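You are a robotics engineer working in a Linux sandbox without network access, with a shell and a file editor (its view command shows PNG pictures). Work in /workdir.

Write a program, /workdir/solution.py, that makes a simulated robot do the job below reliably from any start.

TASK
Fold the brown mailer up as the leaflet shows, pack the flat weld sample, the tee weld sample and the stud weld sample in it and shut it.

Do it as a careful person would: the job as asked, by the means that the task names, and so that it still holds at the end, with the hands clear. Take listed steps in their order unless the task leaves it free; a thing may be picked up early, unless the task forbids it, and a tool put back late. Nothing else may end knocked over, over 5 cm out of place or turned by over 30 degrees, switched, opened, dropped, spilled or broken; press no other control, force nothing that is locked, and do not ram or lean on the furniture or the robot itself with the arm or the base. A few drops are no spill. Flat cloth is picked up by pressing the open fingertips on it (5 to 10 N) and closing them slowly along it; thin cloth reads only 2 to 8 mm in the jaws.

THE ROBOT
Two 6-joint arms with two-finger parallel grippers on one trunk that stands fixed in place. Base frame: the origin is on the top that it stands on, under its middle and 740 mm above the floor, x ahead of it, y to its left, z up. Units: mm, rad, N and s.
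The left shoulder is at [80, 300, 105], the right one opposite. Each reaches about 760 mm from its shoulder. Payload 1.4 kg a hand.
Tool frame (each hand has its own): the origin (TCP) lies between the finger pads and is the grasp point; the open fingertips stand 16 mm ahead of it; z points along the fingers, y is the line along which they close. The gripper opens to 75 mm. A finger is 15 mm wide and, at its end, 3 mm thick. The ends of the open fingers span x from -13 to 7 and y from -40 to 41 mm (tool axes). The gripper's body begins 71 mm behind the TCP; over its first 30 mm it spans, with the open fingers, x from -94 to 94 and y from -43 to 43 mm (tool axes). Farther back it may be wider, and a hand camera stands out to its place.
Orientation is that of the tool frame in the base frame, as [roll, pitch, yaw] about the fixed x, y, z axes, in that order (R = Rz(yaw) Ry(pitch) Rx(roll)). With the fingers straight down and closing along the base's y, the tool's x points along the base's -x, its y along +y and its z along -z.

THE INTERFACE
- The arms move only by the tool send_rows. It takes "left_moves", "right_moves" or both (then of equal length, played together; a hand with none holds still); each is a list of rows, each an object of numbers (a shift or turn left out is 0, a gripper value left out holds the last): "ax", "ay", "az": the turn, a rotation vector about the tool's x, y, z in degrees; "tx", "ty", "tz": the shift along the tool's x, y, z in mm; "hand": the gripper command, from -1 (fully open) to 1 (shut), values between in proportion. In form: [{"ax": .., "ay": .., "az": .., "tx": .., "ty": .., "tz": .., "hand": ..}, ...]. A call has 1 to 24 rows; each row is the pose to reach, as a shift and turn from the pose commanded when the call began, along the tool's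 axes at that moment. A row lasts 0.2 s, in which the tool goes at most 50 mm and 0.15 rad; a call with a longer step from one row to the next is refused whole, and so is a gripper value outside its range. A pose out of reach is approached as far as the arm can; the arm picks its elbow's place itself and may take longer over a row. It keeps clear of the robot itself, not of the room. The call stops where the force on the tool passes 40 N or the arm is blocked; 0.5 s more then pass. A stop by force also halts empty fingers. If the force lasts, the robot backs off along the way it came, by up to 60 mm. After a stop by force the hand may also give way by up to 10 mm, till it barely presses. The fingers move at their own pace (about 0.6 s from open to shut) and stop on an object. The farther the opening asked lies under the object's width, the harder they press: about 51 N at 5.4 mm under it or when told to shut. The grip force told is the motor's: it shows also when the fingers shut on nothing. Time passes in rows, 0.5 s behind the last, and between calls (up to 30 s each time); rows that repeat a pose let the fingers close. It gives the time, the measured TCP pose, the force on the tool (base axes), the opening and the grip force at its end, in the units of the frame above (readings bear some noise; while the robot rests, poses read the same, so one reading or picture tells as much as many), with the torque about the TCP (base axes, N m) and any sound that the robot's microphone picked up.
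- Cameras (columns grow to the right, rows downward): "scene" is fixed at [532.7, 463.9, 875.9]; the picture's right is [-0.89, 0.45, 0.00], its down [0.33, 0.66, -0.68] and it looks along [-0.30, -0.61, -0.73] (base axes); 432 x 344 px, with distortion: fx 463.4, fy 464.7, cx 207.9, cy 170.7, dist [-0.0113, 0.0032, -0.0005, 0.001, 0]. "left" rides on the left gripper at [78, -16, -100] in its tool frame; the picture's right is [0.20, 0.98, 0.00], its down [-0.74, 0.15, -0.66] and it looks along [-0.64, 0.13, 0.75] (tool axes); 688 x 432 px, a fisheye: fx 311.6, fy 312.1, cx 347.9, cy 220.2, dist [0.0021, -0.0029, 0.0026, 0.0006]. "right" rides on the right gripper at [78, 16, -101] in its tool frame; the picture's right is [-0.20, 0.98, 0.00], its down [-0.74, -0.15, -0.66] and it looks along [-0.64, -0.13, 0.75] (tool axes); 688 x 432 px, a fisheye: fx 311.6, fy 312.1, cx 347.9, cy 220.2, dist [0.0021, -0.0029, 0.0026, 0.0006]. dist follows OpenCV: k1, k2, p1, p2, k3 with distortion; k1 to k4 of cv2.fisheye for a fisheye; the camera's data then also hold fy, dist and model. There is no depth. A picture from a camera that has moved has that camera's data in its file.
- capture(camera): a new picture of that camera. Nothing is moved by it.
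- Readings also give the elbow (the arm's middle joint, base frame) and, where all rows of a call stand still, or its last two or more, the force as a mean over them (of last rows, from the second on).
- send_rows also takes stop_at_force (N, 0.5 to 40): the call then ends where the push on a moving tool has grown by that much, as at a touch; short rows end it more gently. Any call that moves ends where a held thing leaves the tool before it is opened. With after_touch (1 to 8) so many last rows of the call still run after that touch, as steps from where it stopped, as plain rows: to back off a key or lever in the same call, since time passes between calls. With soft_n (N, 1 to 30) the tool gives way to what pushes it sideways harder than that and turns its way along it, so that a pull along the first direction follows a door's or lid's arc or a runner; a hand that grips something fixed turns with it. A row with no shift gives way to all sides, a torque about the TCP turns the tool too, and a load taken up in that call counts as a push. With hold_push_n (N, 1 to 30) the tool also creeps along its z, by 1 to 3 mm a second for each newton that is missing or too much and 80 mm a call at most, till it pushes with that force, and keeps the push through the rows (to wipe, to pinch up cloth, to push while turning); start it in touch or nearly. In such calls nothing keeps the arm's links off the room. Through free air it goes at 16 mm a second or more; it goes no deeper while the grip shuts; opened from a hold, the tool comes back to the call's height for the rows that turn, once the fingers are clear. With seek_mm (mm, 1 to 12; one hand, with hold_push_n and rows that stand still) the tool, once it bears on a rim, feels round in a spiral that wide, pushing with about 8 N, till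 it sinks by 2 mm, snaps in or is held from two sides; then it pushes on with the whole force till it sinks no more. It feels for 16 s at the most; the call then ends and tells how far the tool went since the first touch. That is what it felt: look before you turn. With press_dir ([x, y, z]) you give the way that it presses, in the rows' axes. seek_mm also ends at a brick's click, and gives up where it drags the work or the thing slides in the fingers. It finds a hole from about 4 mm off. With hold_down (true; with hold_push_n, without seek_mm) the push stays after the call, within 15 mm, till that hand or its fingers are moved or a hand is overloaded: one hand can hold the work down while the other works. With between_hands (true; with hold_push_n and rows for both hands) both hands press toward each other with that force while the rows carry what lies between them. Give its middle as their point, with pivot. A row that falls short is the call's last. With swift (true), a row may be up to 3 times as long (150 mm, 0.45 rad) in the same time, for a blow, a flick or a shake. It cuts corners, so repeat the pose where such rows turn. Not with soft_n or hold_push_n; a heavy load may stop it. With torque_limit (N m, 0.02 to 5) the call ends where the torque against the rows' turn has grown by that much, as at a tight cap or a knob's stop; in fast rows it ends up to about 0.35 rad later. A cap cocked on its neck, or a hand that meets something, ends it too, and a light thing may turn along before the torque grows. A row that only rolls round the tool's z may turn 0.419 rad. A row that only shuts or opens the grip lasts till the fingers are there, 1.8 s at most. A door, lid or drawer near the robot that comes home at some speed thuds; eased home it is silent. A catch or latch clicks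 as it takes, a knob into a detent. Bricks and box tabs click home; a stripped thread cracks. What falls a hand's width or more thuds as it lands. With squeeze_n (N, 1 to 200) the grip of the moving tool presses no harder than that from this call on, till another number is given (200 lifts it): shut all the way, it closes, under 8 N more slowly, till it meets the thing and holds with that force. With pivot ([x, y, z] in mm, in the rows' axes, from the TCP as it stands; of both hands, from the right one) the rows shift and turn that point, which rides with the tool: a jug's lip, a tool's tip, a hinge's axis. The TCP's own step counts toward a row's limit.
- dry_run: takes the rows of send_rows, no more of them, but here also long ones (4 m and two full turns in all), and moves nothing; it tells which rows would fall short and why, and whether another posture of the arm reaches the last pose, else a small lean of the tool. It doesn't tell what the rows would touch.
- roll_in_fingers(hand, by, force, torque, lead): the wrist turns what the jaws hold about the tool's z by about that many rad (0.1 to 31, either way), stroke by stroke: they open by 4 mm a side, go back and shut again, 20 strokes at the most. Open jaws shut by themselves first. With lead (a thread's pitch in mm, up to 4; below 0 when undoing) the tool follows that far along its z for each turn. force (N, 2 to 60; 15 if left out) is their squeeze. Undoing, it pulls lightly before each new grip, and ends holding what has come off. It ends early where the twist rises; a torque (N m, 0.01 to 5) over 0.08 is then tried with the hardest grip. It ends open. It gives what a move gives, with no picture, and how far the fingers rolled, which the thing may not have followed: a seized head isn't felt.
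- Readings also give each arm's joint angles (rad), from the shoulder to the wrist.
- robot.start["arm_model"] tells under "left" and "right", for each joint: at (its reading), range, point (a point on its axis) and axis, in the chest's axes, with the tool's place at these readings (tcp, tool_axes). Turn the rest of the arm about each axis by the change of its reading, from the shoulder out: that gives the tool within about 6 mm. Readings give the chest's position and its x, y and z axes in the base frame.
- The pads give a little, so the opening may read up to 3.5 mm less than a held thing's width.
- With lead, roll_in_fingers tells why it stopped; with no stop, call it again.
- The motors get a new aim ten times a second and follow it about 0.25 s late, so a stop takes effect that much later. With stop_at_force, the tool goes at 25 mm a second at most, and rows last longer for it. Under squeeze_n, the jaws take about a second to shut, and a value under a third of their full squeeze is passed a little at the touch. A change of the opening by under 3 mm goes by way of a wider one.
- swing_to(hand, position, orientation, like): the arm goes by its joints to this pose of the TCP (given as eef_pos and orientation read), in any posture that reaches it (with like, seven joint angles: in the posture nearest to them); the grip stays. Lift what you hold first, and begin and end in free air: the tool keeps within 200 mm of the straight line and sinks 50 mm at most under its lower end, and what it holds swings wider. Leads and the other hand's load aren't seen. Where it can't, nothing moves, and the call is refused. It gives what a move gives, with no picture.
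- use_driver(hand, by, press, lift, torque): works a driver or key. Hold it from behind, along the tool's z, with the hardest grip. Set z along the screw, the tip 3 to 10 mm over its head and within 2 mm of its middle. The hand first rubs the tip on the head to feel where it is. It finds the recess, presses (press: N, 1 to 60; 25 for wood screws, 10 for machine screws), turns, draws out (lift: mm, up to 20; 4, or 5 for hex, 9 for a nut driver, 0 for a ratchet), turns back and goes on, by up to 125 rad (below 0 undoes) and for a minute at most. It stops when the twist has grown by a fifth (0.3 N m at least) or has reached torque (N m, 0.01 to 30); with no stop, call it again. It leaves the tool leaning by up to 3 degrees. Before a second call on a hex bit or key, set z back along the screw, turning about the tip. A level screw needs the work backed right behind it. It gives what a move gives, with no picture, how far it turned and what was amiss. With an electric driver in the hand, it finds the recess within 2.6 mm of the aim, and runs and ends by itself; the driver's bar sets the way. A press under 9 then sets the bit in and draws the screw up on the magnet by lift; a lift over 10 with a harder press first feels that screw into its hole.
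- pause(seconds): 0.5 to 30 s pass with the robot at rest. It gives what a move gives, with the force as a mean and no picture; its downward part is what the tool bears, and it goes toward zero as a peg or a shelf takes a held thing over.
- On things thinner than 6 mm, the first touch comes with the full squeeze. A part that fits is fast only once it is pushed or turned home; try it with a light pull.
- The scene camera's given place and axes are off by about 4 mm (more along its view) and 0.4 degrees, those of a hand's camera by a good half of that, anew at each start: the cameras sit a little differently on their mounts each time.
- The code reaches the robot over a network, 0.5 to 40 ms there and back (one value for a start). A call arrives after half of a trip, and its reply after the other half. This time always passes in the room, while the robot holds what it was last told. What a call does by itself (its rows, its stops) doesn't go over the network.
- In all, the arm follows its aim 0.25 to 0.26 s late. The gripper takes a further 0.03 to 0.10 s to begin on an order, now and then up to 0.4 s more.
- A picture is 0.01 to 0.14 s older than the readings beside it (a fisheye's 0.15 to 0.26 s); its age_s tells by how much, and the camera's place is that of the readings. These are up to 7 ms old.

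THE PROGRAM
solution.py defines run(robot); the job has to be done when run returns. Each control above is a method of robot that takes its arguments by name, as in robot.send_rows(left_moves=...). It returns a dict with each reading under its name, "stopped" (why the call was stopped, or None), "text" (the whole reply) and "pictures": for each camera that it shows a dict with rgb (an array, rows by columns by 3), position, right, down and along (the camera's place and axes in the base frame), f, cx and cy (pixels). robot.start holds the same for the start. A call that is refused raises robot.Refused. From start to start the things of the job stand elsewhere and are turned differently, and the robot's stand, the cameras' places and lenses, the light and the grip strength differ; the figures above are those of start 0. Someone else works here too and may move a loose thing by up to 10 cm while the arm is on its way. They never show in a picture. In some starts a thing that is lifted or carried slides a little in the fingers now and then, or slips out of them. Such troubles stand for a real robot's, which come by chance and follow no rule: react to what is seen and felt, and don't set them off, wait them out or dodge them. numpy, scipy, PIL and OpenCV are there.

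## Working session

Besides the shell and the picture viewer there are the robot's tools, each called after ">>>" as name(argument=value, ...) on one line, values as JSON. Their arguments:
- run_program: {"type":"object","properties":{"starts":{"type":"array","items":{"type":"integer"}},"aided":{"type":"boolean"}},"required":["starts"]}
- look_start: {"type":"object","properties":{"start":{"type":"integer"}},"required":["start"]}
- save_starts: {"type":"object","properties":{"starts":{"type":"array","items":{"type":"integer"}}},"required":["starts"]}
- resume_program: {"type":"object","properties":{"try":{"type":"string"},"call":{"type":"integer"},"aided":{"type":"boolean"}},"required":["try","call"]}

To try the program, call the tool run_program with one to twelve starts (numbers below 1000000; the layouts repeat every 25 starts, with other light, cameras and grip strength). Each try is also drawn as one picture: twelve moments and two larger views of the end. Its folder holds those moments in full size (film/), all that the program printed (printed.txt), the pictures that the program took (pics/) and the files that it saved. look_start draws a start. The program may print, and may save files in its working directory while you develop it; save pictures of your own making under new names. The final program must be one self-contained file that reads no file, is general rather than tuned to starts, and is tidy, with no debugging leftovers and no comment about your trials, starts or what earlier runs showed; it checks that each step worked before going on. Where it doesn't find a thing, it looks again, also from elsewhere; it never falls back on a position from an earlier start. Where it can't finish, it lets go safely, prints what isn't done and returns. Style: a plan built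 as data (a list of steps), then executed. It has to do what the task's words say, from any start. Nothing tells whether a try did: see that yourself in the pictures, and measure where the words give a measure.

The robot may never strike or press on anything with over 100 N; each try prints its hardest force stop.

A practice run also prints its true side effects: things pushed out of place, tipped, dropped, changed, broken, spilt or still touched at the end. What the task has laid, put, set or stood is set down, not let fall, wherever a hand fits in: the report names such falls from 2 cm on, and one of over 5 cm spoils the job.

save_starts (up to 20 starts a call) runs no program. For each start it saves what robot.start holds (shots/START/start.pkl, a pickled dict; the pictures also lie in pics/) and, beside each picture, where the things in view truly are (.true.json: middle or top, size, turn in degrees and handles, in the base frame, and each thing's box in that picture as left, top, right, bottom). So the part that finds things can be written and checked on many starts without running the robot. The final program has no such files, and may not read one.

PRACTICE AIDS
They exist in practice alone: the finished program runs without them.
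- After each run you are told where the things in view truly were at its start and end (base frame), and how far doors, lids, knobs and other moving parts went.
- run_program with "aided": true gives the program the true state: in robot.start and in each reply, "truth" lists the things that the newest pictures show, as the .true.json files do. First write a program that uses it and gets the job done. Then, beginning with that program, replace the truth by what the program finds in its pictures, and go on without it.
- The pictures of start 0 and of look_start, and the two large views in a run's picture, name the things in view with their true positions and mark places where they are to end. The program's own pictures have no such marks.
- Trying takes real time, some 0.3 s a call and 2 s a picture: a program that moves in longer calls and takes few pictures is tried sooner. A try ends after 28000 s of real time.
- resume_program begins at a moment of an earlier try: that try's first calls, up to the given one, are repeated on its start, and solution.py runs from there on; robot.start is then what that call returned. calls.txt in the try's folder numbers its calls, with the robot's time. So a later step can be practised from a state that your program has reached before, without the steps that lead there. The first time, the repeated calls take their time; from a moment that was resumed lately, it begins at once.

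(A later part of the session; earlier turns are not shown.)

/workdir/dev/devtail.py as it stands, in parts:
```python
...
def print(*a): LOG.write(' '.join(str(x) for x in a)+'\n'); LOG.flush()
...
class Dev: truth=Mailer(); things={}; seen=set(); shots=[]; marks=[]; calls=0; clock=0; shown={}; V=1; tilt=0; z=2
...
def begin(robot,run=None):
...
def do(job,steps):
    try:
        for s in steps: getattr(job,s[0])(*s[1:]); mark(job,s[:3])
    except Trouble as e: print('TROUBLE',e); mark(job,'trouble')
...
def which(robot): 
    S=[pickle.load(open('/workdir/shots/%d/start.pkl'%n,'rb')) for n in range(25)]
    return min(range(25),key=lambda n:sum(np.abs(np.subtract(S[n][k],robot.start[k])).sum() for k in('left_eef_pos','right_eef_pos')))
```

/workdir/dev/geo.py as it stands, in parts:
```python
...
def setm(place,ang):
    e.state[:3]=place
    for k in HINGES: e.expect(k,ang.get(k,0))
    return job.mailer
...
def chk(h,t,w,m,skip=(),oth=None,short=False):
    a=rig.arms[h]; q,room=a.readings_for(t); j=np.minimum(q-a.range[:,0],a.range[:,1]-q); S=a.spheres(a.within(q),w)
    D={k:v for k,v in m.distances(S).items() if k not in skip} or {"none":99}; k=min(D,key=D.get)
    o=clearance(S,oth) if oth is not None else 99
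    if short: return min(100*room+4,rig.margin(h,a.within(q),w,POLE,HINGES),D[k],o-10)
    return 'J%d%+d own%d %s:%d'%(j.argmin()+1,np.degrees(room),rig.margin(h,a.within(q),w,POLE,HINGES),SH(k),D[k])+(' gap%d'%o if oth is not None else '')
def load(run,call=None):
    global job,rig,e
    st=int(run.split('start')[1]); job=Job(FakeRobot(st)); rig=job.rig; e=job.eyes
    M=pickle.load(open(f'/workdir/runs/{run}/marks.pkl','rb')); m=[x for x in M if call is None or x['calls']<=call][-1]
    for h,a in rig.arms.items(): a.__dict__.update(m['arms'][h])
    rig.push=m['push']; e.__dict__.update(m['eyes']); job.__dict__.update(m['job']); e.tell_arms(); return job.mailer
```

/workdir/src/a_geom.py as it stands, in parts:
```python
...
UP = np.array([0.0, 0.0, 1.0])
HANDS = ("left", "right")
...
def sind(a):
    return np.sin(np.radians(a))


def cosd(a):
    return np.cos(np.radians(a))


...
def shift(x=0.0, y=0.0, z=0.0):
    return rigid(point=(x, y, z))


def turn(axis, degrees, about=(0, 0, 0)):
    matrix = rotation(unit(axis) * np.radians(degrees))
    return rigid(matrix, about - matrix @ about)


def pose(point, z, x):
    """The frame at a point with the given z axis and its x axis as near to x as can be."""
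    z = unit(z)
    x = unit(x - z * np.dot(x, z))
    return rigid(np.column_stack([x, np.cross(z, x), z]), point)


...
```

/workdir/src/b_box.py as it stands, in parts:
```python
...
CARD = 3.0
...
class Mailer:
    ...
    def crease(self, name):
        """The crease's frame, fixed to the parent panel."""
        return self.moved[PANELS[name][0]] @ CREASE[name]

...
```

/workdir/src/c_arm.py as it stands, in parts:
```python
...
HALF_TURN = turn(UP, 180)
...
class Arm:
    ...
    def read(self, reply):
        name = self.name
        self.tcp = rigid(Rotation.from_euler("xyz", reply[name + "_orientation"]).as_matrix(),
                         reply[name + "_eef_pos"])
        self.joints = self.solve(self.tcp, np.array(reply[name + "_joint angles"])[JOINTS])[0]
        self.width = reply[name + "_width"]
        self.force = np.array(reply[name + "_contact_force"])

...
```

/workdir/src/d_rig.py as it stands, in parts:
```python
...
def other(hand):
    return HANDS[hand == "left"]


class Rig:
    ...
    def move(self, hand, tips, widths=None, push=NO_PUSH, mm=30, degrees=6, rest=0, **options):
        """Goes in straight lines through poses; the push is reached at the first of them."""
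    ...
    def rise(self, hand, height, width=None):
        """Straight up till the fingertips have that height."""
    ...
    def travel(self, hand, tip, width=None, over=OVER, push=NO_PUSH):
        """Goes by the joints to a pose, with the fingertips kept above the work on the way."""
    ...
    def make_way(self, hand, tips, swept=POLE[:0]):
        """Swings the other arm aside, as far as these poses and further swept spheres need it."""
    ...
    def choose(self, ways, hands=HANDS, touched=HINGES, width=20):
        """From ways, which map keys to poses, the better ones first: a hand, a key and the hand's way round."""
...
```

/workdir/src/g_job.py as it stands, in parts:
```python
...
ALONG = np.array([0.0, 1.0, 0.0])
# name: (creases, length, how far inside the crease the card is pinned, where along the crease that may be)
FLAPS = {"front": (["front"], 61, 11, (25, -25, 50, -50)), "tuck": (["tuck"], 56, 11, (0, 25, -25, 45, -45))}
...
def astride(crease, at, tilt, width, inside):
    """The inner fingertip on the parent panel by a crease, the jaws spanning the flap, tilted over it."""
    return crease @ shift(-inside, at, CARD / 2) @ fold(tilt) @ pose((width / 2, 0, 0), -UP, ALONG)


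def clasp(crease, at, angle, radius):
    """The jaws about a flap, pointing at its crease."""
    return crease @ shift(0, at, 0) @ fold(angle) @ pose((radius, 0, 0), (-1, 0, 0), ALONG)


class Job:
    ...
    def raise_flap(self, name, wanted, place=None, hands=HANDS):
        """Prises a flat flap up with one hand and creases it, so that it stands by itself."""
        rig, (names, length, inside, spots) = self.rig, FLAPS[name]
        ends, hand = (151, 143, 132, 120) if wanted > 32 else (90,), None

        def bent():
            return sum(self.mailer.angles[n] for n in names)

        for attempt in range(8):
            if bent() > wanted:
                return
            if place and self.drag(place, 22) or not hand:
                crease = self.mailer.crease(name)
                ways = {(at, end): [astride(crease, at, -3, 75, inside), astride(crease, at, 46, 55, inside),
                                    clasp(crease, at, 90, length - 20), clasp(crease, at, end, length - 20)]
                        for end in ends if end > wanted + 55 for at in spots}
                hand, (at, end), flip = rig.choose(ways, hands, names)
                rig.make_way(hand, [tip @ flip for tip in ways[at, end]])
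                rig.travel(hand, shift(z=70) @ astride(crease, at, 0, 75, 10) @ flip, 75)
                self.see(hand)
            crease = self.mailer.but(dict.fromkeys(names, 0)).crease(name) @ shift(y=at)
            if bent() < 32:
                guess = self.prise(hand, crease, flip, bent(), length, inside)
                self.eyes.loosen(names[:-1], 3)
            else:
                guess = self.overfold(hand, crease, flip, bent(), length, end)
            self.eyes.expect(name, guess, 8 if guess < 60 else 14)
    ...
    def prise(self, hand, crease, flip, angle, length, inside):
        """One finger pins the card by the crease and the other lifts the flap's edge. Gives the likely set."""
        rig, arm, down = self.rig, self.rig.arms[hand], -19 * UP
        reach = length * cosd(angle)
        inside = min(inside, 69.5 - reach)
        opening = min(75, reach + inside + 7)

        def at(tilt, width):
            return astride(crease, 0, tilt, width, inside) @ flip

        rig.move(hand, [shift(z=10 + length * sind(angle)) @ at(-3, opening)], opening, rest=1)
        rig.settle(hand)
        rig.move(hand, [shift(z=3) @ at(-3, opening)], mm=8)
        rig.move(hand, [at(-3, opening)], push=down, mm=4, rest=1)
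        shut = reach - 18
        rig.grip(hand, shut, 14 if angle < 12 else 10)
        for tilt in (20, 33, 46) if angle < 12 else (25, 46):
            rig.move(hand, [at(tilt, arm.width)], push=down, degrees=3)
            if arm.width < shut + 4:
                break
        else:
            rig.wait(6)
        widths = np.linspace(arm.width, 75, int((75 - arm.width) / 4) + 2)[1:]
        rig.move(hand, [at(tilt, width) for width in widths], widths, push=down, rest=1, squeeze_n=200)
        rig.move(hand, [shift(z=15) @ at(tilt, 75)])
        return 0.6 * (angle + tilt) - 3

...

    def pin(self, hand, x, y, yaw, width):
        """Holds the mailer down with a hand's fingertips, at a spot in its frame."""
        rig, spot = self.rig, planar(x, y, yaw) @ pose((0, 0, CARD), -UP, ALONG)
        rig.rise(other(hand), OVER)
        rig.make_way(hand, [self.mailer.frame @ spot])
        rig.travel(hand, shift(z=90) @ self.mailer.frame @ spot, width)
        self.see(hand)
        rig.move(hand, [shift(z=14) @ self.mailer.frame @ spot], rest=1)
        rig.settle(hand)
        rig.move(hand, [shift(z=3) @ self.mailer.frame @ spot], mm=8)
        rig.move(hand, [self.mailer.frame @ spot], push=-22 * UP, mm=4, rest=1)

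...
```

```bash
cd /workdir; cat > dev/ed.py <<'E'
def sub(f,a,b):
    f='/workdir/src/'+f; s=open(f).read(); assert s.count(a)==1,(f,a,s.count(a)); open(f,'w').write(s.replace(a,b))
def cut(f,a,b,new):
    f='/workdir/src/'+f; s=open(f).read(); i=s.index(a); j=s.index(b,i) if b else len(s); open(f,'w').write(s[:i]+new+s[j:])
E
python3 - <<'E'
exec(open('/workdir/dev/ed.py').read())
f='g_job.py'
sub(f,"widths, push=down, rest=1, squeeze_n=200)","widths, push=0.4 * down, rest=1, squeeze_n=200)")
sub(f,"        widths = np.linspace(arm.width, 75,","        rig.move(hand, [arm.goal], push=0.4 * down)\n        widths = np.linspace(arm.width, 75,")
cut(f,'    def pin(','        rig.rise(other(hand)','''    def pin(self, hand, side):
        """Holds the mailer down with a hand's closed fingertips on a flat side."""
        rig, out, width = self.rig, np.array([int(side + "1"), 0.0, 0.0]), 0
        spot = pose(122 * out + CARD * UP, -UP * cosd(18) - out * sind(18), out)
''')
E
cat > /tmp/e1.py <<'E'
def run(robot):
    job=begin(robot); Dev.V=1; st=which(robot)
    S=[('find_mailer',),('survey','right'),('survey','left')]
    A=(270,0,90)
    S+=[('raise_flap','front',55),('raise_flap','front',80,A),('raise_flap','inner+',32,A),('raise_flap','inner-',32,A),('raise_flap','back ear+',82,A),('raise_flap','back ear-',82,A),('drag',A,20),
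      ('pin','right','-'),('fold_ear','left','+'),('unpin','right'),('pin','left','+'),('fold_ear','right','-'),('unpin','left'),
      ('drag',(275,-15,103),15),('lift_back','right','-'),('drag',(275,0,262)),
      ('hold_back','right','+'),('hoist','left','-'),('roll_in','left','-'),('unpin','right'),
      ('hold_front','left','-'),('hoist','right','+'),('roll_in','right','+'),('unpin','left')]
    do(job,S)
E
dev/mk2 < /tmp/e1.py; dev/fake2 7
```

```text
2 ('find_mailer',) t=0 pics=1 {'gap': 999, 'pole': 999, 'table': 999, 'short': 0}
9 ('survey', 'right') t=17 pics=5 {'gap': 56, 'pole': 16, 'table': 113, 'short': 0}
13 ('survey', 'left') t=33 pics=8 {'gap': 90, 'pole': 23, 'table': 114, 'short': 0}
46 ('raise_flap', 'front', 55) t=95 pics=12 {'gap': 262, 'pole': 74, 'table': -3, 'short': 0}
65 ('raise_flap', 'front', 80) t=131 pics=15 {'gap': 127, 'pole': 60, 'table': 20, 'short': 0}
88 ('raise_flap', 'inner+', 32) t=169 pics=18 {'gap': 161, 'pole': 129, 'table': -20, 'short': 0}
111 ('raise_flap', 'inner-', 32) t=205 pics=21 {'gap': 67, 'pole': 129, 'table': -20, 'short': 0}
148 ('raise_flap', 'back ear+', 82) t=278 pics=25 {'gap': 67, 'pole': 36, 'table': -30, 'short': 0}
185 ('raise_flap', 'back ear-', 82) t=353 pics=29 {'gap': 65, 'pole': 36, 'table': -30, 'short': 0}
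185 ('drag', (270, 0, 90), 20) t=353 pics=29 {'gap': 999, 'pole': 999, 'table': 999, 'short': 0}
192 ('pin', 'right', '-') t=368 pics=30 {'gap': 65, 'pole': 64, 'table': 24, 'short': 0}
202 ('fold_ear', 'left', '+') t=399 pics=32 {'gap': 1, 'pole': 145, 'table': 69, 'short': 0}
204 ('unpin', 'right') t=401 pics=32 {'gap': 47, 'pole': 194, 'table': 29, 'short': 0}
210 ('pin', 'left', '+') t=412 pics=33 {'gap': 45, 'pole': 157, 'table': 24, 'short': 0}
220 ('fold_ear', 'right', '-') t=443 pics=35 {'gap': 1, 'pole': 145, 'table': 69, 'short': 0}
222 ('unpin', 'left') t=446 pics=35 {'gap': 47, 'pole': 194, 'table': 29, 'short': 0}
231 ('drag', (275, -15, 103), 15) t=456 pics=36 {'gap': 53, 'pole': 155, 'table': 76, 'short': 0}
243 ('lift_back', 'right', '-') t=486 pics=38 {'gap': 168, 'pole': 60, 'table': 38, 'short': 0}
261 ('drag', (275, 0, 262)) t=516 pics=40 {'gap': 107, 'pole': 116, 'table': 76, 'short': 0}
267 ('hold_back', 'right', '+') t=526 pics=41 {'gap': 146, 'pole': 93, 'table': 33, 'short': 0}
278 ('hoist', 'left', '-') t=545 pics=43 {'gap': 49, 'pole': 134, 'table': 43, 'short': 0}
288 ('roll_in', 'left', '-') t=562 pics=44 {'gap': 42, 'pole': 120, 'table': 46, 'short': 0}
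292 ('unpin', 'right') t=566 pics=44 {'gap': 37, 'pole': 94, 'table': 39, 'short': 0}
300 ('hold_front', 'left', '-') t=577 pics=45 {'gap': 35, 'pole': 109, 'table': 45, 'short': 0}
311 ('hoist', 'right', '+') t=597 pics=47 {'gap': 51, 'pole': 94, 'table': 43, 'short': 0}
321 ('roll_in', 'right', '+') t=614 pics=48 {'gap': 47, 'pole': 81, 'table': 47, 'short': 0}
325 ('unpin', 'left') t=618 pics=48 {'gap': 62, 'pole': 166, 'table': 51, 'short': 0}
```

```bash
cd /workdir; sed -i 's/spot = pose(122 \* out + CARD \* UP, -UP \* cosd(18) - out \* sind(18), out)/spot = pose(128 * out + (0, 20, CARD + 2), -UP * cosd(28) - out * sind(28), out)/' src/g_job.py; dev/mk2 < /tmp/e1.py; dev/fake2 7 | grep -E "pin|fold_ear"
```

```text
192 ('pin', 'right', '-') t=368 pics=30 {'gap': 65, 'pole': 64, 'table': 21, 'short': 0}
202 ('fold_ear', 'left', '+') t=399 pics=32 {'gap': 29, 'pole': 145, 'table': 69, 'short': 0}
204 ('unpin', 'right') t=401 pics=32 {'gap': 91, 'pole': 187, 'table': 26, 'short': 0}
208 ('pin', 'left', '+') t=408 pics=33 {'gap': 99, 'pole': 157, 'table': 21, 'short': 0}
218 ('fold_ear', 'right', '-') t=437 pics=35 {'gap': 29, 'pole': 145, 'table': 69, 'short': 0}
220 ('unpin', 'left') t=439 pics=35 {'gap': 91, 'pole': 187, 'table': 26, 'short': 0}
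290 ('unpin', 'right') t=559 pics=44 {'gap': 37, 'pole': 94, 'table': 39, 'short': 0}
323 ('unpin', 'left') t=611 pics=48 {'gap': 62, 'pole': 166, 'table': 51, 'short': 0}
```

>>> run_program(starts=[5,7,15,19], aided=true)

```text
start 5: the program ran to its end; ended at 148 s after 87 calls; force stops 0; side effects: none; picture: runs/034_start5/film.png
truly, at the start (base frame, mm): brown mailer middle [223.0, 132.0, 2.0], turned 87.0 degrees; flat weld sample middle [232.0, 581.0, 9.0], turned -152.0 degrees; brown mailer inside top [219.0, 133.0, 3.0], turned 87.0 degrees; stud weld sample middle [51.0, 667.0, 11.0], turned 157.0 degrees; brown mailer right front ear middle [310.0, 235.0, 2.0], turned to -0.0 degrees (shut 90.0, open 0.0); brown mailer right inner wall middle [234.0, 318.0, 2.0], turned to -0.0 degrees (shut 90.0, open 0.0); brown mailer right wall top middle [232.0, 285.0, 2.0], turned to -0.0 degrees (shut 90.0, open 0.0); brown mailer right outer wall middle [230.0, 251.0, 2.0], turned to -0.0 degrees (shut 90.0, open 0.0); brown mailer front wall middle [305.0, 127.0, 2.0], turned to 0.0 degrees (shut 90.0, open 0.0); brown mailer right back ear middle [149.0, 245.0, 2.0], turned to 0.0 degrees (shut 90.0, open 0.0); brown mailer left front ear middle [297.0, 20.0, 2.0], turned to -0.0 degrees (shut 90.0, open 0.0); brown mailer back wall middle [141.0, 137.0, 2.0], turned to -0.0 degrees (shut 90.0, open 0.0); brown mailer left inner wall middle [212.0, -53.0, 2.0], turned to -0.0 degrees (shut 90.0, open 0.0); brown mailer left wall top middle [214.0, -20.0, 2.0], turned to -0.0 degrees (shut 90.0, open 0.0); brown mailer right lid wing middle [67.0, 241.0, 2.0], turned to 0.0 degrees (shut 90.0, open 0.0); brown mailer left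 outer wall middle [216.0, 14.0, 2.0], turned to -0.0 degrees (shut 90.0, open 0.0)
truly, at the end (base frame, mm): brown mailer middle [273.0, -2.0, 2.0], turned 89.0 degrees; flat weld sample middle [232.0, 581.0, 9.0], turned -152.0 degrees; brown mailer inside top [269.0, -2.0, 3.0], turned 89.0 degrees; stud weld sample middle [51.0, 667.0, 11.0], turned 157.0 degrees; brown mailer front wall middle [326.0, -2.0, 32.0], turned to 87.9 degrees (shut 90.0, open 0.0); brown mailer right front ear middle [332.0, 105.0, 30.0], turned to -11.8 degrees (shut 90.0, open 0.0); brown mailer left front ear middle [329.0, -109.0, 30.0], turned to -11.8 degrees (shut 90.0, open 0.0); brown mailer right outer wall middle [275.0, 117.0, 2.0], turned to 0.7 degrees (shut 90.0, open 0.0); brown mailer back wall middle [191.0, -1.0, 2.0], turned to -0.1 degrees (shut 90.0, open 0.0); brown mailer right wall top middle [275.0, 151.0, 2.0], turned to 0.7 degrees (shut 90.0, open 0.0); brown mailer left outer wall middle [271.0, -121.0, 2.0], turned to 0.1 degrees (shut 90.0, open 0.0); brown mailer right back ear middle [194.0, 107.0, 2.0], turned to 1.2 degrees (shut 90.0, open 0.0); brown mailer right inner wall middle [276.0, 184.0, 3.0], turned to 0.5 degrees (shut 90.0, open 0.0); brown mailer left wall top middle [271.0, -155.0, 2.0], turned to -0.1 degrees (shut 90.0, open 0.0); brown mailer left inner wall middle [270.0, -187.0, 2.0], turned to -0.1 degrees (shut 90.0, open 0.0); brown mailer left back ear middle [191.0, -108.0, 2.0], turned to 0.3 degrees (shut 90.0, open 0.0)
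truly, parts that move: brown mailer right front ear turns from 90 (shut) to 0 (open) degrees: -0 at the start, -25.6 to -0 on the way, -11.8 at the end; brown mailer right inner wall turns from 90 (shut) to 0 (open) degrees: -0 at the start, -0 to 0.5 on the way, 0.5 at the end; brown mailer right wall top turns from 90 (shut) to 0 (open) degrees: -0 at the start, -0.1 to 0.7 on the way, 0.7 at the end; brown mailer right outer wall turns from 90 (shut) to 0 (open) degrees: -0 at the start, -0 to 3.8 on the way, 0.7 at the end; brown mailer front wall turns from 90 (shut) to 0 (open) degrees: 0 at the start, 0 to 147.3 on the way, 87.9 at the end; brown mailer right back ear turns from 90 (shut) to 0 (open) degrees: 0 at the start, 0 to 3.1 on the way, 1.2 at the end; brown mailer left front ear turns from 90 (shut) to 0 (open) degrees: -0 at the start, -25.6 to -0 on the way, -11.8 at the end; brown mailer back wall turns from 90 (shut) to 0 (open) degrees: -0 at the start, -0.2 to 3.2 on the way, -0.1 at the end

start 7: the program ran to its end; ended at 211 s after 118 calls; force stops 1, the hardest at 42 N; side effects: none; picture: runs/034_start7/film.png
truly, at the start (base frame, mm): brown mailer middle [179.0, 184.0, 2.0], turned 84.0 degrees; flat weld sample middle [72.0, 652.0, 9.0], turned 50.0 degrees; brown mailer inside top [175.0, 185.0, 3.0], turned 84.0 degrees; tee weld sample middle [169.0, 505.0, 9.0], turned -8.0 degrees; stud weld sample middle [65.0, 526.0, 11.0], turned 175.0 degrees; brown mailer right front ear middle [271.0, 282.0, 2.0], turned to -0.0 degrees (shut 90.0, open 0.0); brown mailer front wall middle [260.0, 175.0, 2.0], turned to 0.0 degrees (shut 90.0, open 0.0); brown mailer right outer wall middle [192.0, 303.0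, 2.0], turned to -0.0 degrees (shut 90.0, open 0.0); brown mailer right wall top middle [195.0, 336.0, 2.0], turned to -0.0 degrees (shut 90.0, open 0.0); brown mailer right inner wall middle [199.0, 369.0, 2.0], turned to -0.0 degrees (shut 90.0, open 0.0); brown mailer left front ear middle [247.0, 69.0, 2.0], turned to -0.0 degrees (shut 90.0, open 0.0); brown mailer right back ear middle [110.0, 300.0, 2.0], turned to 0.0 degrees (shut 90.0, open 0.0); brown mailer back wall middle [97.0, 193.0, 2.0], turned to -0.0 degrees (shut 90.0, open 0.0); brown mailer left outer wall middle [166.0, 66.0, 2.0], turned to -0.0 degrees (shut 90.0, open 0.0); brown mailer left wall top middle [162.0, 32.0, 2.0], turned to -0.0 degrees (shut 90.0, open 0.0); brown mailer right lid wing middle [28.0, 301.0, 2.0], turned to 0.0 degrees (shut 90.0, open 0.0)
truly, at the end (base frame, mm): brown mailer middle [232.0, 8.0, 2.0], turned 74.0 degrees; flat weld sample middle [72.0, 652.0, 9.0], turned 50.0 degrees; brown mailer inside top [228.0, 9.0, 3.0], turned 74.0 degrees; tee weld sample middle [169.0, 505.0, 9.0], turned -8.0 degrees; stud weld sample middle [65.0, 526.0, 11.0], turned 175.0 degrees; brown mailer right inner wall middle [283.0, 186.0, 8.0], turned to 13.2 degrees (shut 90.0, open 0.0); brown mailer right wall top middle [274.0, 155.0, 2.0], turned to -1.4 degrees (shut 90.0, open 0.0); brown mailer right front ear middle [325.0, 93.0, 27.0], turned to -14.1 degrees (shut 90.0, open 0.0); brown mailer right outer wall middle [265.0, 123.0, 2.0], turned to 0.2 degrees (shut 90.0, open 0.0); brown mailer right back ear middle [184.0, 134.0, 2.0], turned to 1.3 degrees (shut 90.0, open 0.0); brown mailer front wall middle [291.0, -9.0, 30.0], turned to 70.8 degrees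 (shut 90.0, open 0.0); brown mailer right lid wing middle [103.0, 149.0, 2.0], turned to 1.4 degrees (shut 90.0, open 0.0); brown mailer back wall middle [153.0, 31.0, 2.0], turned to -0.2 degrees (shut 90.0, open 0.0); brown mailer left front ear middle [265.0, -113.0, 28.0], turned to -10.0 degrees (shut 90.0, open 0.0); brown mailer left inner wall middle [181.0, -170.0, 2.0], turned to -0.0 degrees (shut 90.0, open 0.0); brown mailer left wall top middle [190.0, -139.0, 2.0], turned to 0.0 degrees (shut 90.0, open 0.0)
truly, parts that move: brown mailer right front ear turns from 90 (shut) to 0 (open) degrees: -0 at the start, -28.3 to -0 on the way, -14.1 at the end; brown mailer front wall turns from 90 (shut) to 0 (open) degrees: 0 at the start, 0 to 148.7 on the way, 70.8 at the end; brown mailer right outer wall turns from 90 (shut) to 0 (open) degrees: -0 at the start, -1.8 to 4.6 on the way, 0.2 at the end; brown mailer right wall top turns from 90 (shut) to 0 (open) degrees: -0 at the start, -4.4 to 1.2 on the way, -1.4 at the end; brown mailer right inner wall turns from 90 (shut) to 0 (open) degrees: -0 at the start, -0.1 to 35.4 on the way, 13.2 at the end; brown mailer left front ear turns from 90 (shut) to 0 (open) degrees: -0 at the start, -28.3 to -0 on the way, -10 at the end; brown mailer right back ear turns from 90 (shut) to 0 (open) degrees: 0 at the start, 0 to 1.7 on the way, 1.3 at the end; brown mailer back wall turns from 90 (shut) to 0 (open) degrees: -0 at the start, -0.5 to 4.2 on the way, -0.2 at the end

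start 15: the program ran to its end; ended at 189 s after 115 calls; force stops 0; side effects: none; picture: runs/034_start15/film.png
truly, at the start (base frame, mm): brown mailer middle [292.0, 229.0, 2.0], turned 105.0 degrees; flat weld sample middle [313.0, 585.0, 9.0], turned 17.0 degrees; brown mailer inside top [288.0, 228.0, 3.0], turned 105.0 degrees; tee weld sample middle [203.0, 625.0, 9.0], turned -74.0 degrees; stud weld sample middle [-4.0, 506.0, 11.0], turned -16.0 degrees; brown mailer front wall middle [371.0, 251.0, 2.0], turned to 0.0 degrees (shut 90.0, open 0.0); brown mailer right front ear middle [342.0, 354.0, 2.0], turned to -0.0 degrees (shut 90.0, open 0.0); brown mailer right outer wall middle [261.0, 344.0, 2.0], turned to -0.0 degrees (shut 90.0, open 0.0); brown mailer left front ear middle [398.0, 147.0, 2.0], turned to -0.0 degrees (shut 90.0, open 0.0); brown mailer right wall top middle [252.0, 377.0, 2.0], turned to -0.0 degrees (shut 90.0, open 0.0); brown mailer right inner wall middle [243.0, 408.0, 2.0], turned to -0.0 degrees (shut 90.0, open 0.0); brown mailer left outer wall middle [324.0, 114.0, 2.0], turned to -0.0 degrees (shut 90.0, open 0.0); brown mailer back wall middle [213.0, 207.0, 2.0], turned to -0.0 degrees (shut 90.0, open 0.0); brown mailer right back ear middle [186.0, 312.0, 2.0], turned to 0.0 degrees (shut 90.0, open 0.0); brown mailer left wall top middle [333.0, 82.0, 2.0], turned to -0.0 degrees (shut 90.0, open 0.0); brown mailer left back ear middle [243.0, 104.0, 2.0], turned to 0.0 degrees (shut 90.0, open 0.0)
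truly, at the end (base frame, mm): brown mailer middle [238.0, -4.0, 2.0], turned 76.0 degrees; flat weld sample middle [313.0, 585.0, 9.0], turned 17.0 degrees; brown mailer inside top [234.0, -4.0, 3.0], turned 76.0 degrees; tee weld sample middle [203.0, 625.0, 9.0], turned -74.0 degrees; brown mailer right inner wall middle [282.0, 176.0, 5.0], turned to 7.9 degrees (shut 90.0, open 0.0); brown mailer right wall top middle [274.0, 144.0, 2.0], turned to -1.3 degrees (shut 90.0, open 0.0); brown mailer right front ear middle [326.0, 84.0, 28.0], turned to -12.6 degrees (shut 90.0, open 0.0); brown mailer right outer wall middle [266.0, 111.0, 2.0], turned to 0.1 degrees (shut 90.0, open 0.0); brown mailer right back ear middle [185.0, 119.0, 2.0], turned to 1.3 degrees (shut 90.0, open 0.0); brown mailer front wall middle [296.0, -19.0, 31.0], turned to 74.8 degrees (shut 90.0, open 0.0); brown mailer right lid wing middle [104.0, 131.0, 2.0], turned to 1.3 degrees (shut 90.0, open 0.0); brown mailer left front ear middle [275.0, -124.0, 28.0], turned to -12.8 degrees (shut 90.0, open 0.0); brown mailer left inner wall middle [194.0, -185.0, 2.0], turned to -0.1 degrees (shut 90.0, open 0.0); brown mailer back wall middle [158.0, 15.0, 2.0], turned to -0.0 degrees (shut 90.0, open 0.0); brown mailer left wall top middle [202.0, -153.0, 2.0], turned to 0.0 degrees (shut 90.0, open 0.0); brown mailer left outer wall middle [210.0, -120.0, 2.0], turned to 0.1 degrees (shut 90.0, open 0.0)
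truly, parts that move: brown mailer front wall turns from 90 (shut) to 0 (open) degrees: 0 at the start, 0 to 147.8 on the way, 74.8 at the end; brown mailer right front ear turns from 90 (shut) to 0 (open) degrees: -0 at the start, -27.2 to -0 on the way, -12.6 at the end; brown mailer right outer wall turns from 90 (shut) to 0 (open) degrees: -0 at the start, -0.1 to 2.5 on the way, 0.1 at the end; brown mailer left front ear turns from 90 (shut) to 0 (open) degrees: -0 at the start, -27.2 to -0 on the way, -12.8 at the end; brown mailer right wall top turns from 90 (shut) to 0 (open) degrees: -0 at the start, -3.7 to 0.7 on the way, -1.3 at the end; brown mailer right inner wall turns from 90 (shut) to 0 (open) degrees: -0 at the start, -0.1 to 22 on the way, 7.9 at the end; brown mailer left outer wall turns from 90 (shut) to 0 (open) degrees: -0 at the start, -0 to 0.4 on the way, 0.1 at the end; brown mailer back wall turns from 90 (shut) to 0 (open) degrees: -0 at the start, -0.1 to 2.7 on the way, -0 at the end

start 19: the program ran to its end; ended at 177 s after 103 calls; force stops 0; side effects: none; picture: runs/034_start19/film.png
truly, at the start (base frame, mm): brown mailer middle [250.0, 147.0, 2.0], turned 122.0 degrees; flat weld sample middle [106.0, 469.0, 9.0], turned 4.0 degrees; brown mailer inside top [247.0, 145.0, 3.0], turned 122.0 degrees; tee weld sample middle [166.0, 587.0, 9.0], turned -103.0 degrees; stud weld sample middle [343.0, 540.0, 11.0], turned -14.0 degrees; brown mailer front wall middle [320.0, 190.0, 2.0], turned to 0.0 degrees (shut 90.0, open 0.0); brown mailer right front ear middle [262.0, 281.0, 2.0], turned to -0.0 degrees (shut 90.0, open 0.0); brown mailer left front ear middle [375.0, 97.0, 2.0], turned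 to -0.0 degrees (shut 90.0, open 0.0); brown mailer right outer wall middle [188.0, 248.0, 2.0], turned to -0.0 degrees (shut 90.0, open 0.0); brown mailer right wall top middle [170.0, 277.0, 2.0], turned to -0.0 degrees (shut 90.0, open 0.0); brown mailer right inner wall middle [153.0, 305.0, 2.0], turned to -0.0 degrees (shut 90.0, open 0.0); brown mailer left outer wall middle [312.0, 45.0, 2.0], turned to -0.0 degrees (shut 90.0, open 0.0); brown mailer left wall top middle [330.0, 17.0, 2.0], turned to -0.0 degrees (shut 90.0, open 0.0); brown mailer left inner wall middle [347.0, -12.0, 2.0], turned to -0.0 degrees (shut 90.0, open 0.0); brown mailer back wall middle [180.0, 104.0, 2.0], turned to -0.0 degrees (shut 90.0, open 0.0); brown mailer right back ear middle [125.0, 196.0, 2.0], turned to 0.0 degrees (shut 90.0, open 0.0)
truly, at the end (base frame, mm): brown mailer middle [216.0, 1.0, 2.0], turned 72.0 degrees; flat weld sample middle [106.0, 469.0, 9.0], turned 4.0 degrees; brown mailer inside top [212.0, 2.0, 3.0], turned 72.0 degrees; tee weld sample middle [166.0, 587.0, 9.0], turned -103.0 degrees; stud weld sample middle [343.0, 540.0, 11.0], turned -14.0 degrees; brown mailer right inner wall middle [273.0, 178.0, 6.0], turned to 9.7 degrees (shut 90.0, open 0.0); brown mailer right wall top middle [263.0, 147.0, 2.0], turned to -1.4 degrees (shut 90.0, open 0.0); brown mailer right front ear middle [312.0, 83.0, 27.0], turned to -11.4 degrees (shut 90.0, open 0.0); brown mailer right outer wall middle [252.0, 115.0, 2.0], turned to 0.1 degrees (shut 90.0, open 0.0); brown mailer right back ear middle [172.0, 128.0, 2.0], turned to 1.2 degrees (shut 90.0, open 0.0); brown mailer front wall middle [276.0, -18.0, 30.0], turned to 69.1 degrees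 (shut 90.0, open 0.0); brown mailer right lid wing middle [92.0, 145.0, 2.0], turned to 1.2 degrees (shut 90.0, open 0.0); brown mailer back wall middle [138.0, 26.0, 2.0], turned to -0.2 degrees (shut 90.0, open 0.0); brown mailer left front ear middle [246.0, -121.0, 27.0], turned to -9.8 degrees (shut 90.0, open 0.0); brown mailer left inner wall middle [160.0, -176.0, 2.0], turned to -0.0 degrees (shut 90.0, open 0.0); brown mailer left wall top middle [170.0, -144.0, 2.0], turned to 0.1 degrees (shut 90.0, open 0.0)
truly, parts that move: brown mailer front wall turns from 90 (shut) to 0 (open) degrees: 0 at the start, 0 to 148.2 on the way, 69.1 at the end; brown mailer right front ear turns from 90 (shut) to 0 (open) degrees: -0 at the start, -27.8 to -0 on the way, -11.4 at the end; brown mailer left front ear turns from 90 (shut) to 0 (open) degrees: -0 at the start, -27.8 to 0.1 on the way, -9.8 at the end; brown mailer right outer wall turns from 90 (shut) to 0 (open) degrees: -0 at the start, -1.8 to 2.6 on the way, 0.1 at the end; brown mailer right wall top turns from 90 (shut) to 0 (open) degrees: -0 at the start, -4.1 to 0.6 on the way, -1.4 at the end; brown mailer right inner wall turns from 90 (shut) to 0 (open) degrees: -0 at the start, -0.1 to 34.5 on the way, 9.7 at the end; brown mailer left outer wall turns from 90 (shut) to 0 (open) degrees: -0 at the start, -0 to 0.4 on the way, 0 at the end; brown mailer left wall top turns from 90 (shut) to 0 (open) degrees: -0 at the start, -0.1 to 0.1 on the way, 0.1 at the end
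```

```bash
cd /workdir; tail -3 runs/034_start5/log.txt; tail -24 runs/034_start19/log.txt | cut -c1-150;  tail -14 runs/034_start15/log.txt | cut -c1-150; grep STOP runs/034_start7/log.txt | cut -c1-100
cat > /tmp/t17.py <<'E'
exec(open('/workdir/dev/geo.py').read())
for run,name in (('034_start5','inner+'),):
  m=load(run); c=m.crease(name); print(run,m.place)
  for h in HANDS:
    for fl in (np.eye(4),HALF_TURN):
      for at in (22,0): print(h,at,[chk(h,t@fl,20,m,(name,'top'+name[-1])) for t in (astride(c,at,-3,75,2),astride(c,at,46,55,2),clasp(c,at,90,39))])
E
python3 /tmp/t17.py
```

```text
86 l 28,-48,43 e 0,1,0 F 4,2,-2 w49.9 front=88  
TROUBLE neither arm has room for this step
== 87 trouble t=148
63 l 28,-68,39 e -3,-1,-2 F -1,-3,1 w10.1 M230,134,117 front=70  
64 l 26,-61,39 e -1,5,0 F -6,-2,7 w2.9 M237,138,119 front=86  
65 l 26,-17,20 e 0,-3,8 F 2,2,13 w3.3 M244,143,114 t3z5 front=145 back=3 fe+=-14 fe-=-14  
66 wait t3z4 front=148 fe+=-28 fe-=-28
67 l 23,-41,39 e 4,-9,2 F 2,1,7 w2.5 M254,150,120 t2z5 front=93 back=0 be+=2 fe+=-13 outer+=3 fe-=-13  
68 l 23,-42,39 e 0,-1,-1 F 2,2,1 w49.8 M252,150,119 front=88 outer+=0  
72 look l  279/332 d 0,0,0  
== 72 ('raise_flap', 'front', 55) t=133
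== 72 ('raise_flap', 'front', 80) t=133
76 look l  321/370 d 0,0,0  
78 l 25,-54,44 e 2,1,1 F 3,1,2 w2.5 M250,149,119  
79 l 25,-53,43 e 2,1,1 F 7,4,0 w2.5 M269,-1,91  
85 look l  155/189 d 2,1,0  
90 l 185,-22,1 e 2,0,-1 F 2,-1,26 w56.2 M269,4,91  
91 l 181,-20,13 e 0,-3,-1 F 9,1,26 w54.5 M262,1,88 fe+=-17 inner+=22  
92 l 182,-21,18 e -1,-5,-1 F 8,-1,30 w48.1 M254,-2,86 front=84 inner+=34  
94 l 178,-12,20 e -2,-15,-7 F 4,-4,32 w39.2 M222,6,72 front=50 fe+=-10 top+=-4 inner+=5 fe-=-6  
96 l 187,-12,30 e 3,-14,-2 F -3,-8,21 w74.0 M219,7,72 front=46 outer+=-2  
97 l 193,-13,45 e -4,-4,-10 F 0,-1,-1 w74.9 M216,1,72 front=63 outer+=0 top+=-1 inner+=10 fe-=-10  
98 l 201,-10,60 e -2,0,-7 F -1,-7,0 w75.0 front=69  
100 look l FAILED 20/147 d 55,-1,19 front:89/69 front ear+:-14/-11 inner+:25/10 front ear-:-13/-10 
103 look l FAILED 22/225 d 55,-1,19 front:89/69 front ear+:-14/-11 inner+:25/10 front ear-:-13/-10 
TROUBLE the mailer isn't where it was
== 103 trouble t=177
== 85 ('raise_flap', 'front', 80) t=147
89 look l  341/368 d -1,2,0  
92 l 29,-47,43 e -1,-2,1 F 7,5,-1 w2.6 M274,-3,89  
98 look l  165/209 d -1,3,0  
102 l 192,-19,1 e 2,-1,0 F -2,0,24 w67.7 outer+=0  
103 l 186,-23,1 e 3,-1,0 F -1,0,23 w55.4 M274,2,90  
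104 l 181,-20,13 e 2,-2,0 F 10,0,24 w53.8 M267,0,87 fe+=-17 inner+=22  
106 l 186,-17,18 e -5,-9,-6 F 8,0,27 w39.3 M251,-4,81 front=80 fe+=-13 top+=-4 inner+=3  
108 l 197,-10,24 e 0,-9,-1 F -1,-6,20 w74.2 M239,-3,76 front=75  
109 l 198,-11,39 e -2,-3,-7 F 0,-2,-2 w74.9 top+=-1 inner+=8  
112 look l FAILED 20/163 d 35,4,13 front:89/75 inner+:17/8 
115 look l FAILED 9/133 d 35,4,13 front:89/75 inner+:17/8 
TROUBLE the mailer isn't where it was
== 115 trouble t=189
109 l 173,-13,20 e 12,-13,11 F 0,-2,8 w39.5 M256,14,79 t5z10 front=75 outer+=5 inner+=18  STOP stopp
034_start5 [272.9  -1.4  88.8]
left 22 ['J4+28 own67 fe+:40', 'J4+1 own57 front:-15', 'J4+28 own68 front:45']
left 0 ['J4+28 own68 fe+:34', 'J4+0 own56 front:-7', 'J4+27 own68 front:38']
left 22 ['J6-370 own40 fe+:90', 'J4+2 own57 front:38', 'J6-18 own64 front:82']
left 0 ['J6-585 own59 fe+:72', 'J4+2 own57 front:37', 'J6-21 own68 fe+:64']
right 22 ['J3-766 own68 fe+:22', 'J6+28 own58 front:-13', 'J3-214 own68 front:41']
right 0 ['J3-930 own68 fe+:16', 'J6+28 own58 front:-7', 'J3-390 own68 front:27']
right 22 ['J3-229 own68 fe+:65', 'J6+9 own58 front:17', 'J4+7 own68 fe+:80']
right 0 ['J3-333 own68 fe+:64', 'J6+7 own58 front:25', 'J4+4 own68 fe+:59']
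```

```bash
cd /workdir; python3 - <<'E'
exec(open('/workdir/dev/ed.py').read())
f='g_job.py'
cut(f,'# name: (creases','SAMPLES','''# name: (creases, length, how far inside the crease the card is pinned, where along it that may be, the hand's lean)
FLAPS = {"front": (["front"], 61, 11, (25, -25, 50, -50), 0)}
for side, sign in (("+", 1), ("-", -1)):
    FLAPS |= {"back ear" + side: (["back ear" + side], 48, 12, (-5 * sign, -sign), 0),
              "inner" + side: (["top" + side, "inner" + side], 59.3, 2, [32 * sign], -16 * sign)}
''')
sub(f,"rig, (names, length, inside, spots) = self.rig, FLAPS[name]","rig, (names, length, inside, spots, lean) = self.rig, FLAPS[name]")
cut(f,"                ways = {(at, end)","                rig.travel(hand, shift(z=70)",'''                ways = {(at, end): [tip @ turn(ALONG, lean) for tip in (
                    astride(crease, at, -3, 75, inside), astride(crease, at, 46, 55, inside),
                    clasp(crease, at, 90, length - 20), clasp(crease, at, end, length - 20))]
                    for end in ends if end > wanted + 55 for at in spots}
                hand, (at, end), flip = rig.choose(ways, hands, names)
                rig.make_way(hand, [tip @ flip for tip in ways[at, end]])
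                flip = turn(ALONG, lean) @ flip
''')
E
cat > /tmp/t17.py <<'E'
exec(open('/workdir/dev/geo.py').read())
m=load('034_start5'); name='inner+'
for d in((0,0,0),(15,15,5),(-15,-15,-5),(15,-15,5),(15,-15,-5)):
  m=setm(np.add((270,0,90),d),{'front':88,'front ear+':-12}); c=m.crease(name)
  print([chk('left',astride(c,32,t,w,2)@turn(ALONG,-16),w,m,(name,'top+')) for t,w in ((-3,75),(20,55),(33,55),(46,55),(46,75))])
E
python3 /tmp/t17.py; dev/mk2 < /tmp/e1.py; dev/fake2 7 | grep -E "inner|TROU"
```

```text
['J3+28 own42 front:45', 'J4+27 own68 front:31', 'J4+22 own60 fe+:21', 'J4+9 own44 front:16', 'J4+9 own44 front:16']
['J3+28 own40 front:45', 'J4+27 own68 front:31', 'J4+21 own60 fe+:21', 'J4+8 own44 front:16', 'J4+7 own44 front:16']
['J3+28 own45 front:45', 'J4+28 own68 front:31', 'J4+23 own60 fe+:21', 'J4+10 own44 front:16', 'J4+10 own44 front:16']
['J3+28 own66 front:45', 'J4+28 own68 front:31', 'J4+17 own60 fe+:21', 'J4+4 own44 front:16', 'J4+3 own44 front:16']
['J3+28 own61 front:45', 'J4+28 own68 front:31', 'J4+25 own60 fe+:21', 'J4+12 own44 front:16', 'J4+11 own44 front:16']
88 ('raise_flap', 'inner+', 32) t=169 pics=18 {'gap': 161, 'pole': 85, 'table': -13, 'short': 0}
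111 ('raise_flap', 'inner-', 32) t=205 pics=21 {'gap': 55, 'pole': 85, 'table': -13, 'short': 0}
```

>>> run_program(starts=[7,15], aided=true)

```text
start 7: the program ran to its end; ended at 142 s after 80 calls; force stops 0; side effects: post box front is still touched; picture: runs/035_start7/film.png
truly, at the start (base frame, mm): brown mailer middle [179.0, 184.0, 2.0], turned 84.0 degrees; flat weld sample middle [72.0, 652.0, 9.0], turned 50.0 degrees; brown mailer inside top [175.0, 185.0, 3.0], turned 84.0 degrees; tee weld sample middle [169.0, 505.0, 9.0], turned -8.0 degrees; stud weld sample middle [65.0, 526.0, 11.0], turned 175.0 degrees; brown mailer right front ear middle [271.0, 282.0, 2.0], turned to -0.0 degrees (shut 90.0, open 0.0); brown mailer front wall middle [260.0, 175.0, 2.0], turned to 0.0 degrees (shut 90.0, open 0.0); brown mailer right outer wall middle [192.0, 303.0, 2.0], turned to -0.0 degrees (shut 90.0, open 0.0); brown mailer right wall top middle [195.0, 336.0, 2.0], turned to -0.0 degrees (shut 90.0, open 0.0); brown mailer right inner wall middle [199.0, 369.0, 2.0], turned to -0.0 degrees (shut 90.0, open 0.0); brown mailer left front ear middle [247.0, 69.0, 2.0], turned to -0.0 degrees (shut 90.0, open 0.0); brown mailer right back ear middle [110.0, 300.0, 2.0], turned to 0.0 degrees (shut 90.0, open 0.0); brown mailer back wall middle [97.0, 193.0, 2.0], turned to -0.0 degrees (shut 90.0, open 0.0); brown mailer left outer wall middle [166.0, 66.0, 2.0], turned to -0.0 degrees (shut 90.0, open 0.0); brown mailer left wall top middle [162.0, 32.0, 2.0], turned to -0.0 degrees (shut 90.0, open 0.0); brown mailer right lid wing middle [28.0, 301.0, 2.0], turned to 0.0 degrees (shut 90.0, open 0.0)
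truly, at the end (base frame, mm): brown mailer middle [150.0, 185.0, 2.0], turned 83.0 degrees; flat weld sample middle [72.0, 652.0, 9.0], turned 50.0 degrees; brown mailer inside top [146.0, 185.0, 3.0], turned 83.0 degrees; tee weld sample middle [169.0, 505.0, 9.0], turned -8.0 degrees; stud weld sample middle [65.0, 526.0, 11.0], turned 175.0 degrees; brown mailer front wall middle [214.0, 176.0, 29.0], turned to 65.8 degrees (shut 90.0, open 0.0); brown mailer right front ear middle [227.0, 283.0, 28.0], turned to 0.0 degrees (shut 90.0, open 0.0); brown mailer right outer wall middle [166.0, 303.0, 2.0], turned to 0.1 degrees (shut 90.0, open 0.0); brown mailer left front ear middle [200.0, 70.0, 28.0], turned to 0.0 degrees (shut 90.0, open 0.0); brown mailer right wall top middle [170.0, 336.0, 2.0], turned to -0.1 degrees (shut 90.0, open 0.0); brown mailer back wall middle [69.0, 195.0, 2.0], turned to -0.1 degrees (shut 90.0, open 0.0); brown mailer left outer wall middle [135.0, 66.0, 2.0], turned to 0.1 degrees (shut 90.0, open 0.0); brown mailer right back ear middle [84.0, 301.0, 2.0], turned to 0.3 degrees (shut 90.0, open 0.0); brown mailer right inner wall middle [174.0, 369.0, 2.0], turned to -0.1 degrees (shut 90.0, open 0.0); brown mailer left wall top middle [131.0, 33.0, 2.0], turned to -0.0 degrees (shut 90.0, open 0.0); brown mailer left back ear middle [57.0, 88.0, 2.0], turned to 0.6 degrees (shut 90.0, open 0.0)
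truly, parts that move: brown mailer right front ear turns from 90 (shut) to 0 (open) degrees: -0 at the start, -0 to -0 on the way, 0 at the end; brown mailer front wall turns from 90 (shut) to 0 (open) degrees: 0 at the start, 0 to 115.2 on the way, 65.8 at the end; brown mailer right outer wall turns from 90 (shut) to 0 (open) degrees: -0 at the start, -0 to 0.6 on the way, 0.1 at the end; brown mailer right wall top turns from 90 (shut) to 0 (open) degrees: -0 at the start, -0.1 to -0 on the way, -0.1 at the end; brown mailer right inner wall turns from 90 (shut) to 0 (open) degrees: -0 at the start, -0.1 to -0 on the way, -0.1 at the end; brown mailer left front ear turns from 90 (shut) to 0 (open) degrees: -0 at the start, -0 to -0 on the way, 0 at the end; brown mailer right back ear turns from 90 (shut) to 0 (open) degrees: 0 at the start, 0 to 0.3 on the way, 0.3 at the end; brown mailer back wall turns from 90 (shut) to 0 (open) degrees: -0 at the start, -0.4 to 1.7 on the way, -0.1 at the end

start 15: the program ran to its end; ended at 470 s after 293 calls; force stops 0; side effects: none; picture: runs/035_start15/film.png
truly, at the start (base frame, mm): brown mailer middle [292.0, 229.0, 2.0], turned 105.0 degrees; flat weld sample middle [313.0, 585.0, 9.0], turned 17.0 degrees; brown mailer inside top [288.0, 228.0, 3.0], turned 105.0 degrees; tee weld sample middle [203.0, 625.0, 9.0], turned -74.0 degrees; stud weld sample middle [-4.0, 506.0, 11.0], turned -16.0 degrees; brown mailer front wall middle [371.0, 251.0, 2.0], turned to 0.0 degrees (shut 90.0, open 0.0); brown mailer right front ear middle [342.0, 354.0, 2.0], turned to -0.0 degrees (shut 90.0, open 0.0); brown mailer right outer wall middle [261.0, 344.0, 2.0], turned to -0.0 degrees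 (shut 90.0, open 0.0); brown mailer left front ear middle [398.0, 147.0, 2.0], turned to -0.0 degrees (shut 90.0, open 0.0); brown mailer right wall top middle [252.0, 377.0, 2.0], turned to -0.0 degrees (shut 90.0, open 0.0); brown mailer right inner wall middle [243.0, 408.0, 2.0], turned to -0.0 degrees (shut 90.0, open 0.0); brown mailer left outer wall middle [324.0, 114.0, 2.0], turned to -0.0 degrees (shut 90.0, open 0.0); brown mailer back wall middle [213.0, 207.0, 2.0], turned to -0.0 degrees (shut 90.0, open 0.0); brown mailer right back ear middle [186.0, 312.0, 2.0], turned to 0.0 degrees (shut 90.0, open 0.0); brown mailer left wall top middle [333.0, 82.0, 2.0], turned to -0.0 degrees (shut 90.0, open 0.0); brown mailer left back ear middle [243.0, 104.0, 2.0], turned to 0.0 degrees (shut 90.0, open 0.0)
truly, at the end (base frame, mm): brown mailer middle [262.0, 7.0, 2.0], turned 94.0 degrees; brown mailer inside top [258.0, 7.0, 3.0], turned 94.0 degrees; tee weld sample middle [203.0, 625.0, 9.0], turned -74.0 degrees; brown mailer left inner wall middle [274.0, -175.0, 14.0], turned to 24.7 degrees (shut 90.0, open 0.0); brown mailer left wall top middle [272.0, -145.0, 2.0], turned to -0.0 degrees (shut 90.0, open 0.0); brown mailer left outer wall middle [270.0, -111.0, 2.0], turned to -0.0 degrees (shut 90.0, open 0.0); brown mailer left back ear middle [188.0, -105.0, 2.0], turned to 0.3 degrees (shut 90.0, open 0.0); brown mailer left front ear middle [326.0, -96.0, 30.0], turned to -13.1 degrees (shut 90.0, open 0.0); brown mailer left lid wing middle [106.0, -102.0, 2.0], turned to 0.1 degrees (shut 90.0, open 0.0); brown mailer right inner wall middle [251.0, 187.0, 20.0], turned to 37.3 degrees (shut 90.0, open 0.0); brown mailer back wall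 middle [180.0, 2.0, 2.0], turned to -0.0 degrees (shut 90.0, open 0.0); brown mailer front wall middle [315.0, 11.0, 32.0], turned to 88.3 degrees (shut 90.0, open 0.0); brown mailer right wall top middle [253.0, 160.0, 2.0], turned to 0.2 degrees (shut 90.0, open 0.0); brown mailer right front ear middle [313.0, 118.0, 30.0], turned to -13.1 degrees (shut 90.0, open 0.0); brown mailer lid middle [100.0, -3.0, 2.0], turned to 0.0 degrees (shut 90.0, open 0.0); brown mailer right outer wall middle [255.0, 126.0, 2.0], turned to 0.0 degrees (shut 90.0, open 0.0)
truly, parts that move: brown mailer front wall turns from 90 (shut) to 0 (open) degrees: 0 at the start, 0 to 148.4 on the way, 88.3 at the end; brown mailer right front ear turns from 90 (shut) to 0 (open) degrees: -0 at the start, -27.8 to -0 on the way, -13.1 at the end; brown mailer right outer wall turns from 90 (shut) to 0 (open) degrees: -0 at the start, -0.4 to 1.7 on the way, 0 at the end; brown mailer left front ear turns from 90 (shut) to 0 (open) degrees: -0 at the start, -27.8 to -0 on the way, -13.1 at the end; brown mailer right wall top turns from 90 (shut) to 0 (open) degrees: -0 at the start, -2.6 to 2 on the way, 0.2 at the end; brown mailer right inner wall turns from 90 (shut) to 0 (open) degrees: -0 at the start, -0.1 to 68.8 on the way, 37.3 at the end; brown mailer left outer wall turns from 90 (shut) to 0 (open) degrees: -0 at the start, -0.2 to 0.5 on the way, -0 at the end; brown mailer back wall turns from 90 (shut) to 0 (open) degrees: -0 at the start, -0.1 to 2.7 on the way, -0 at the end
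```

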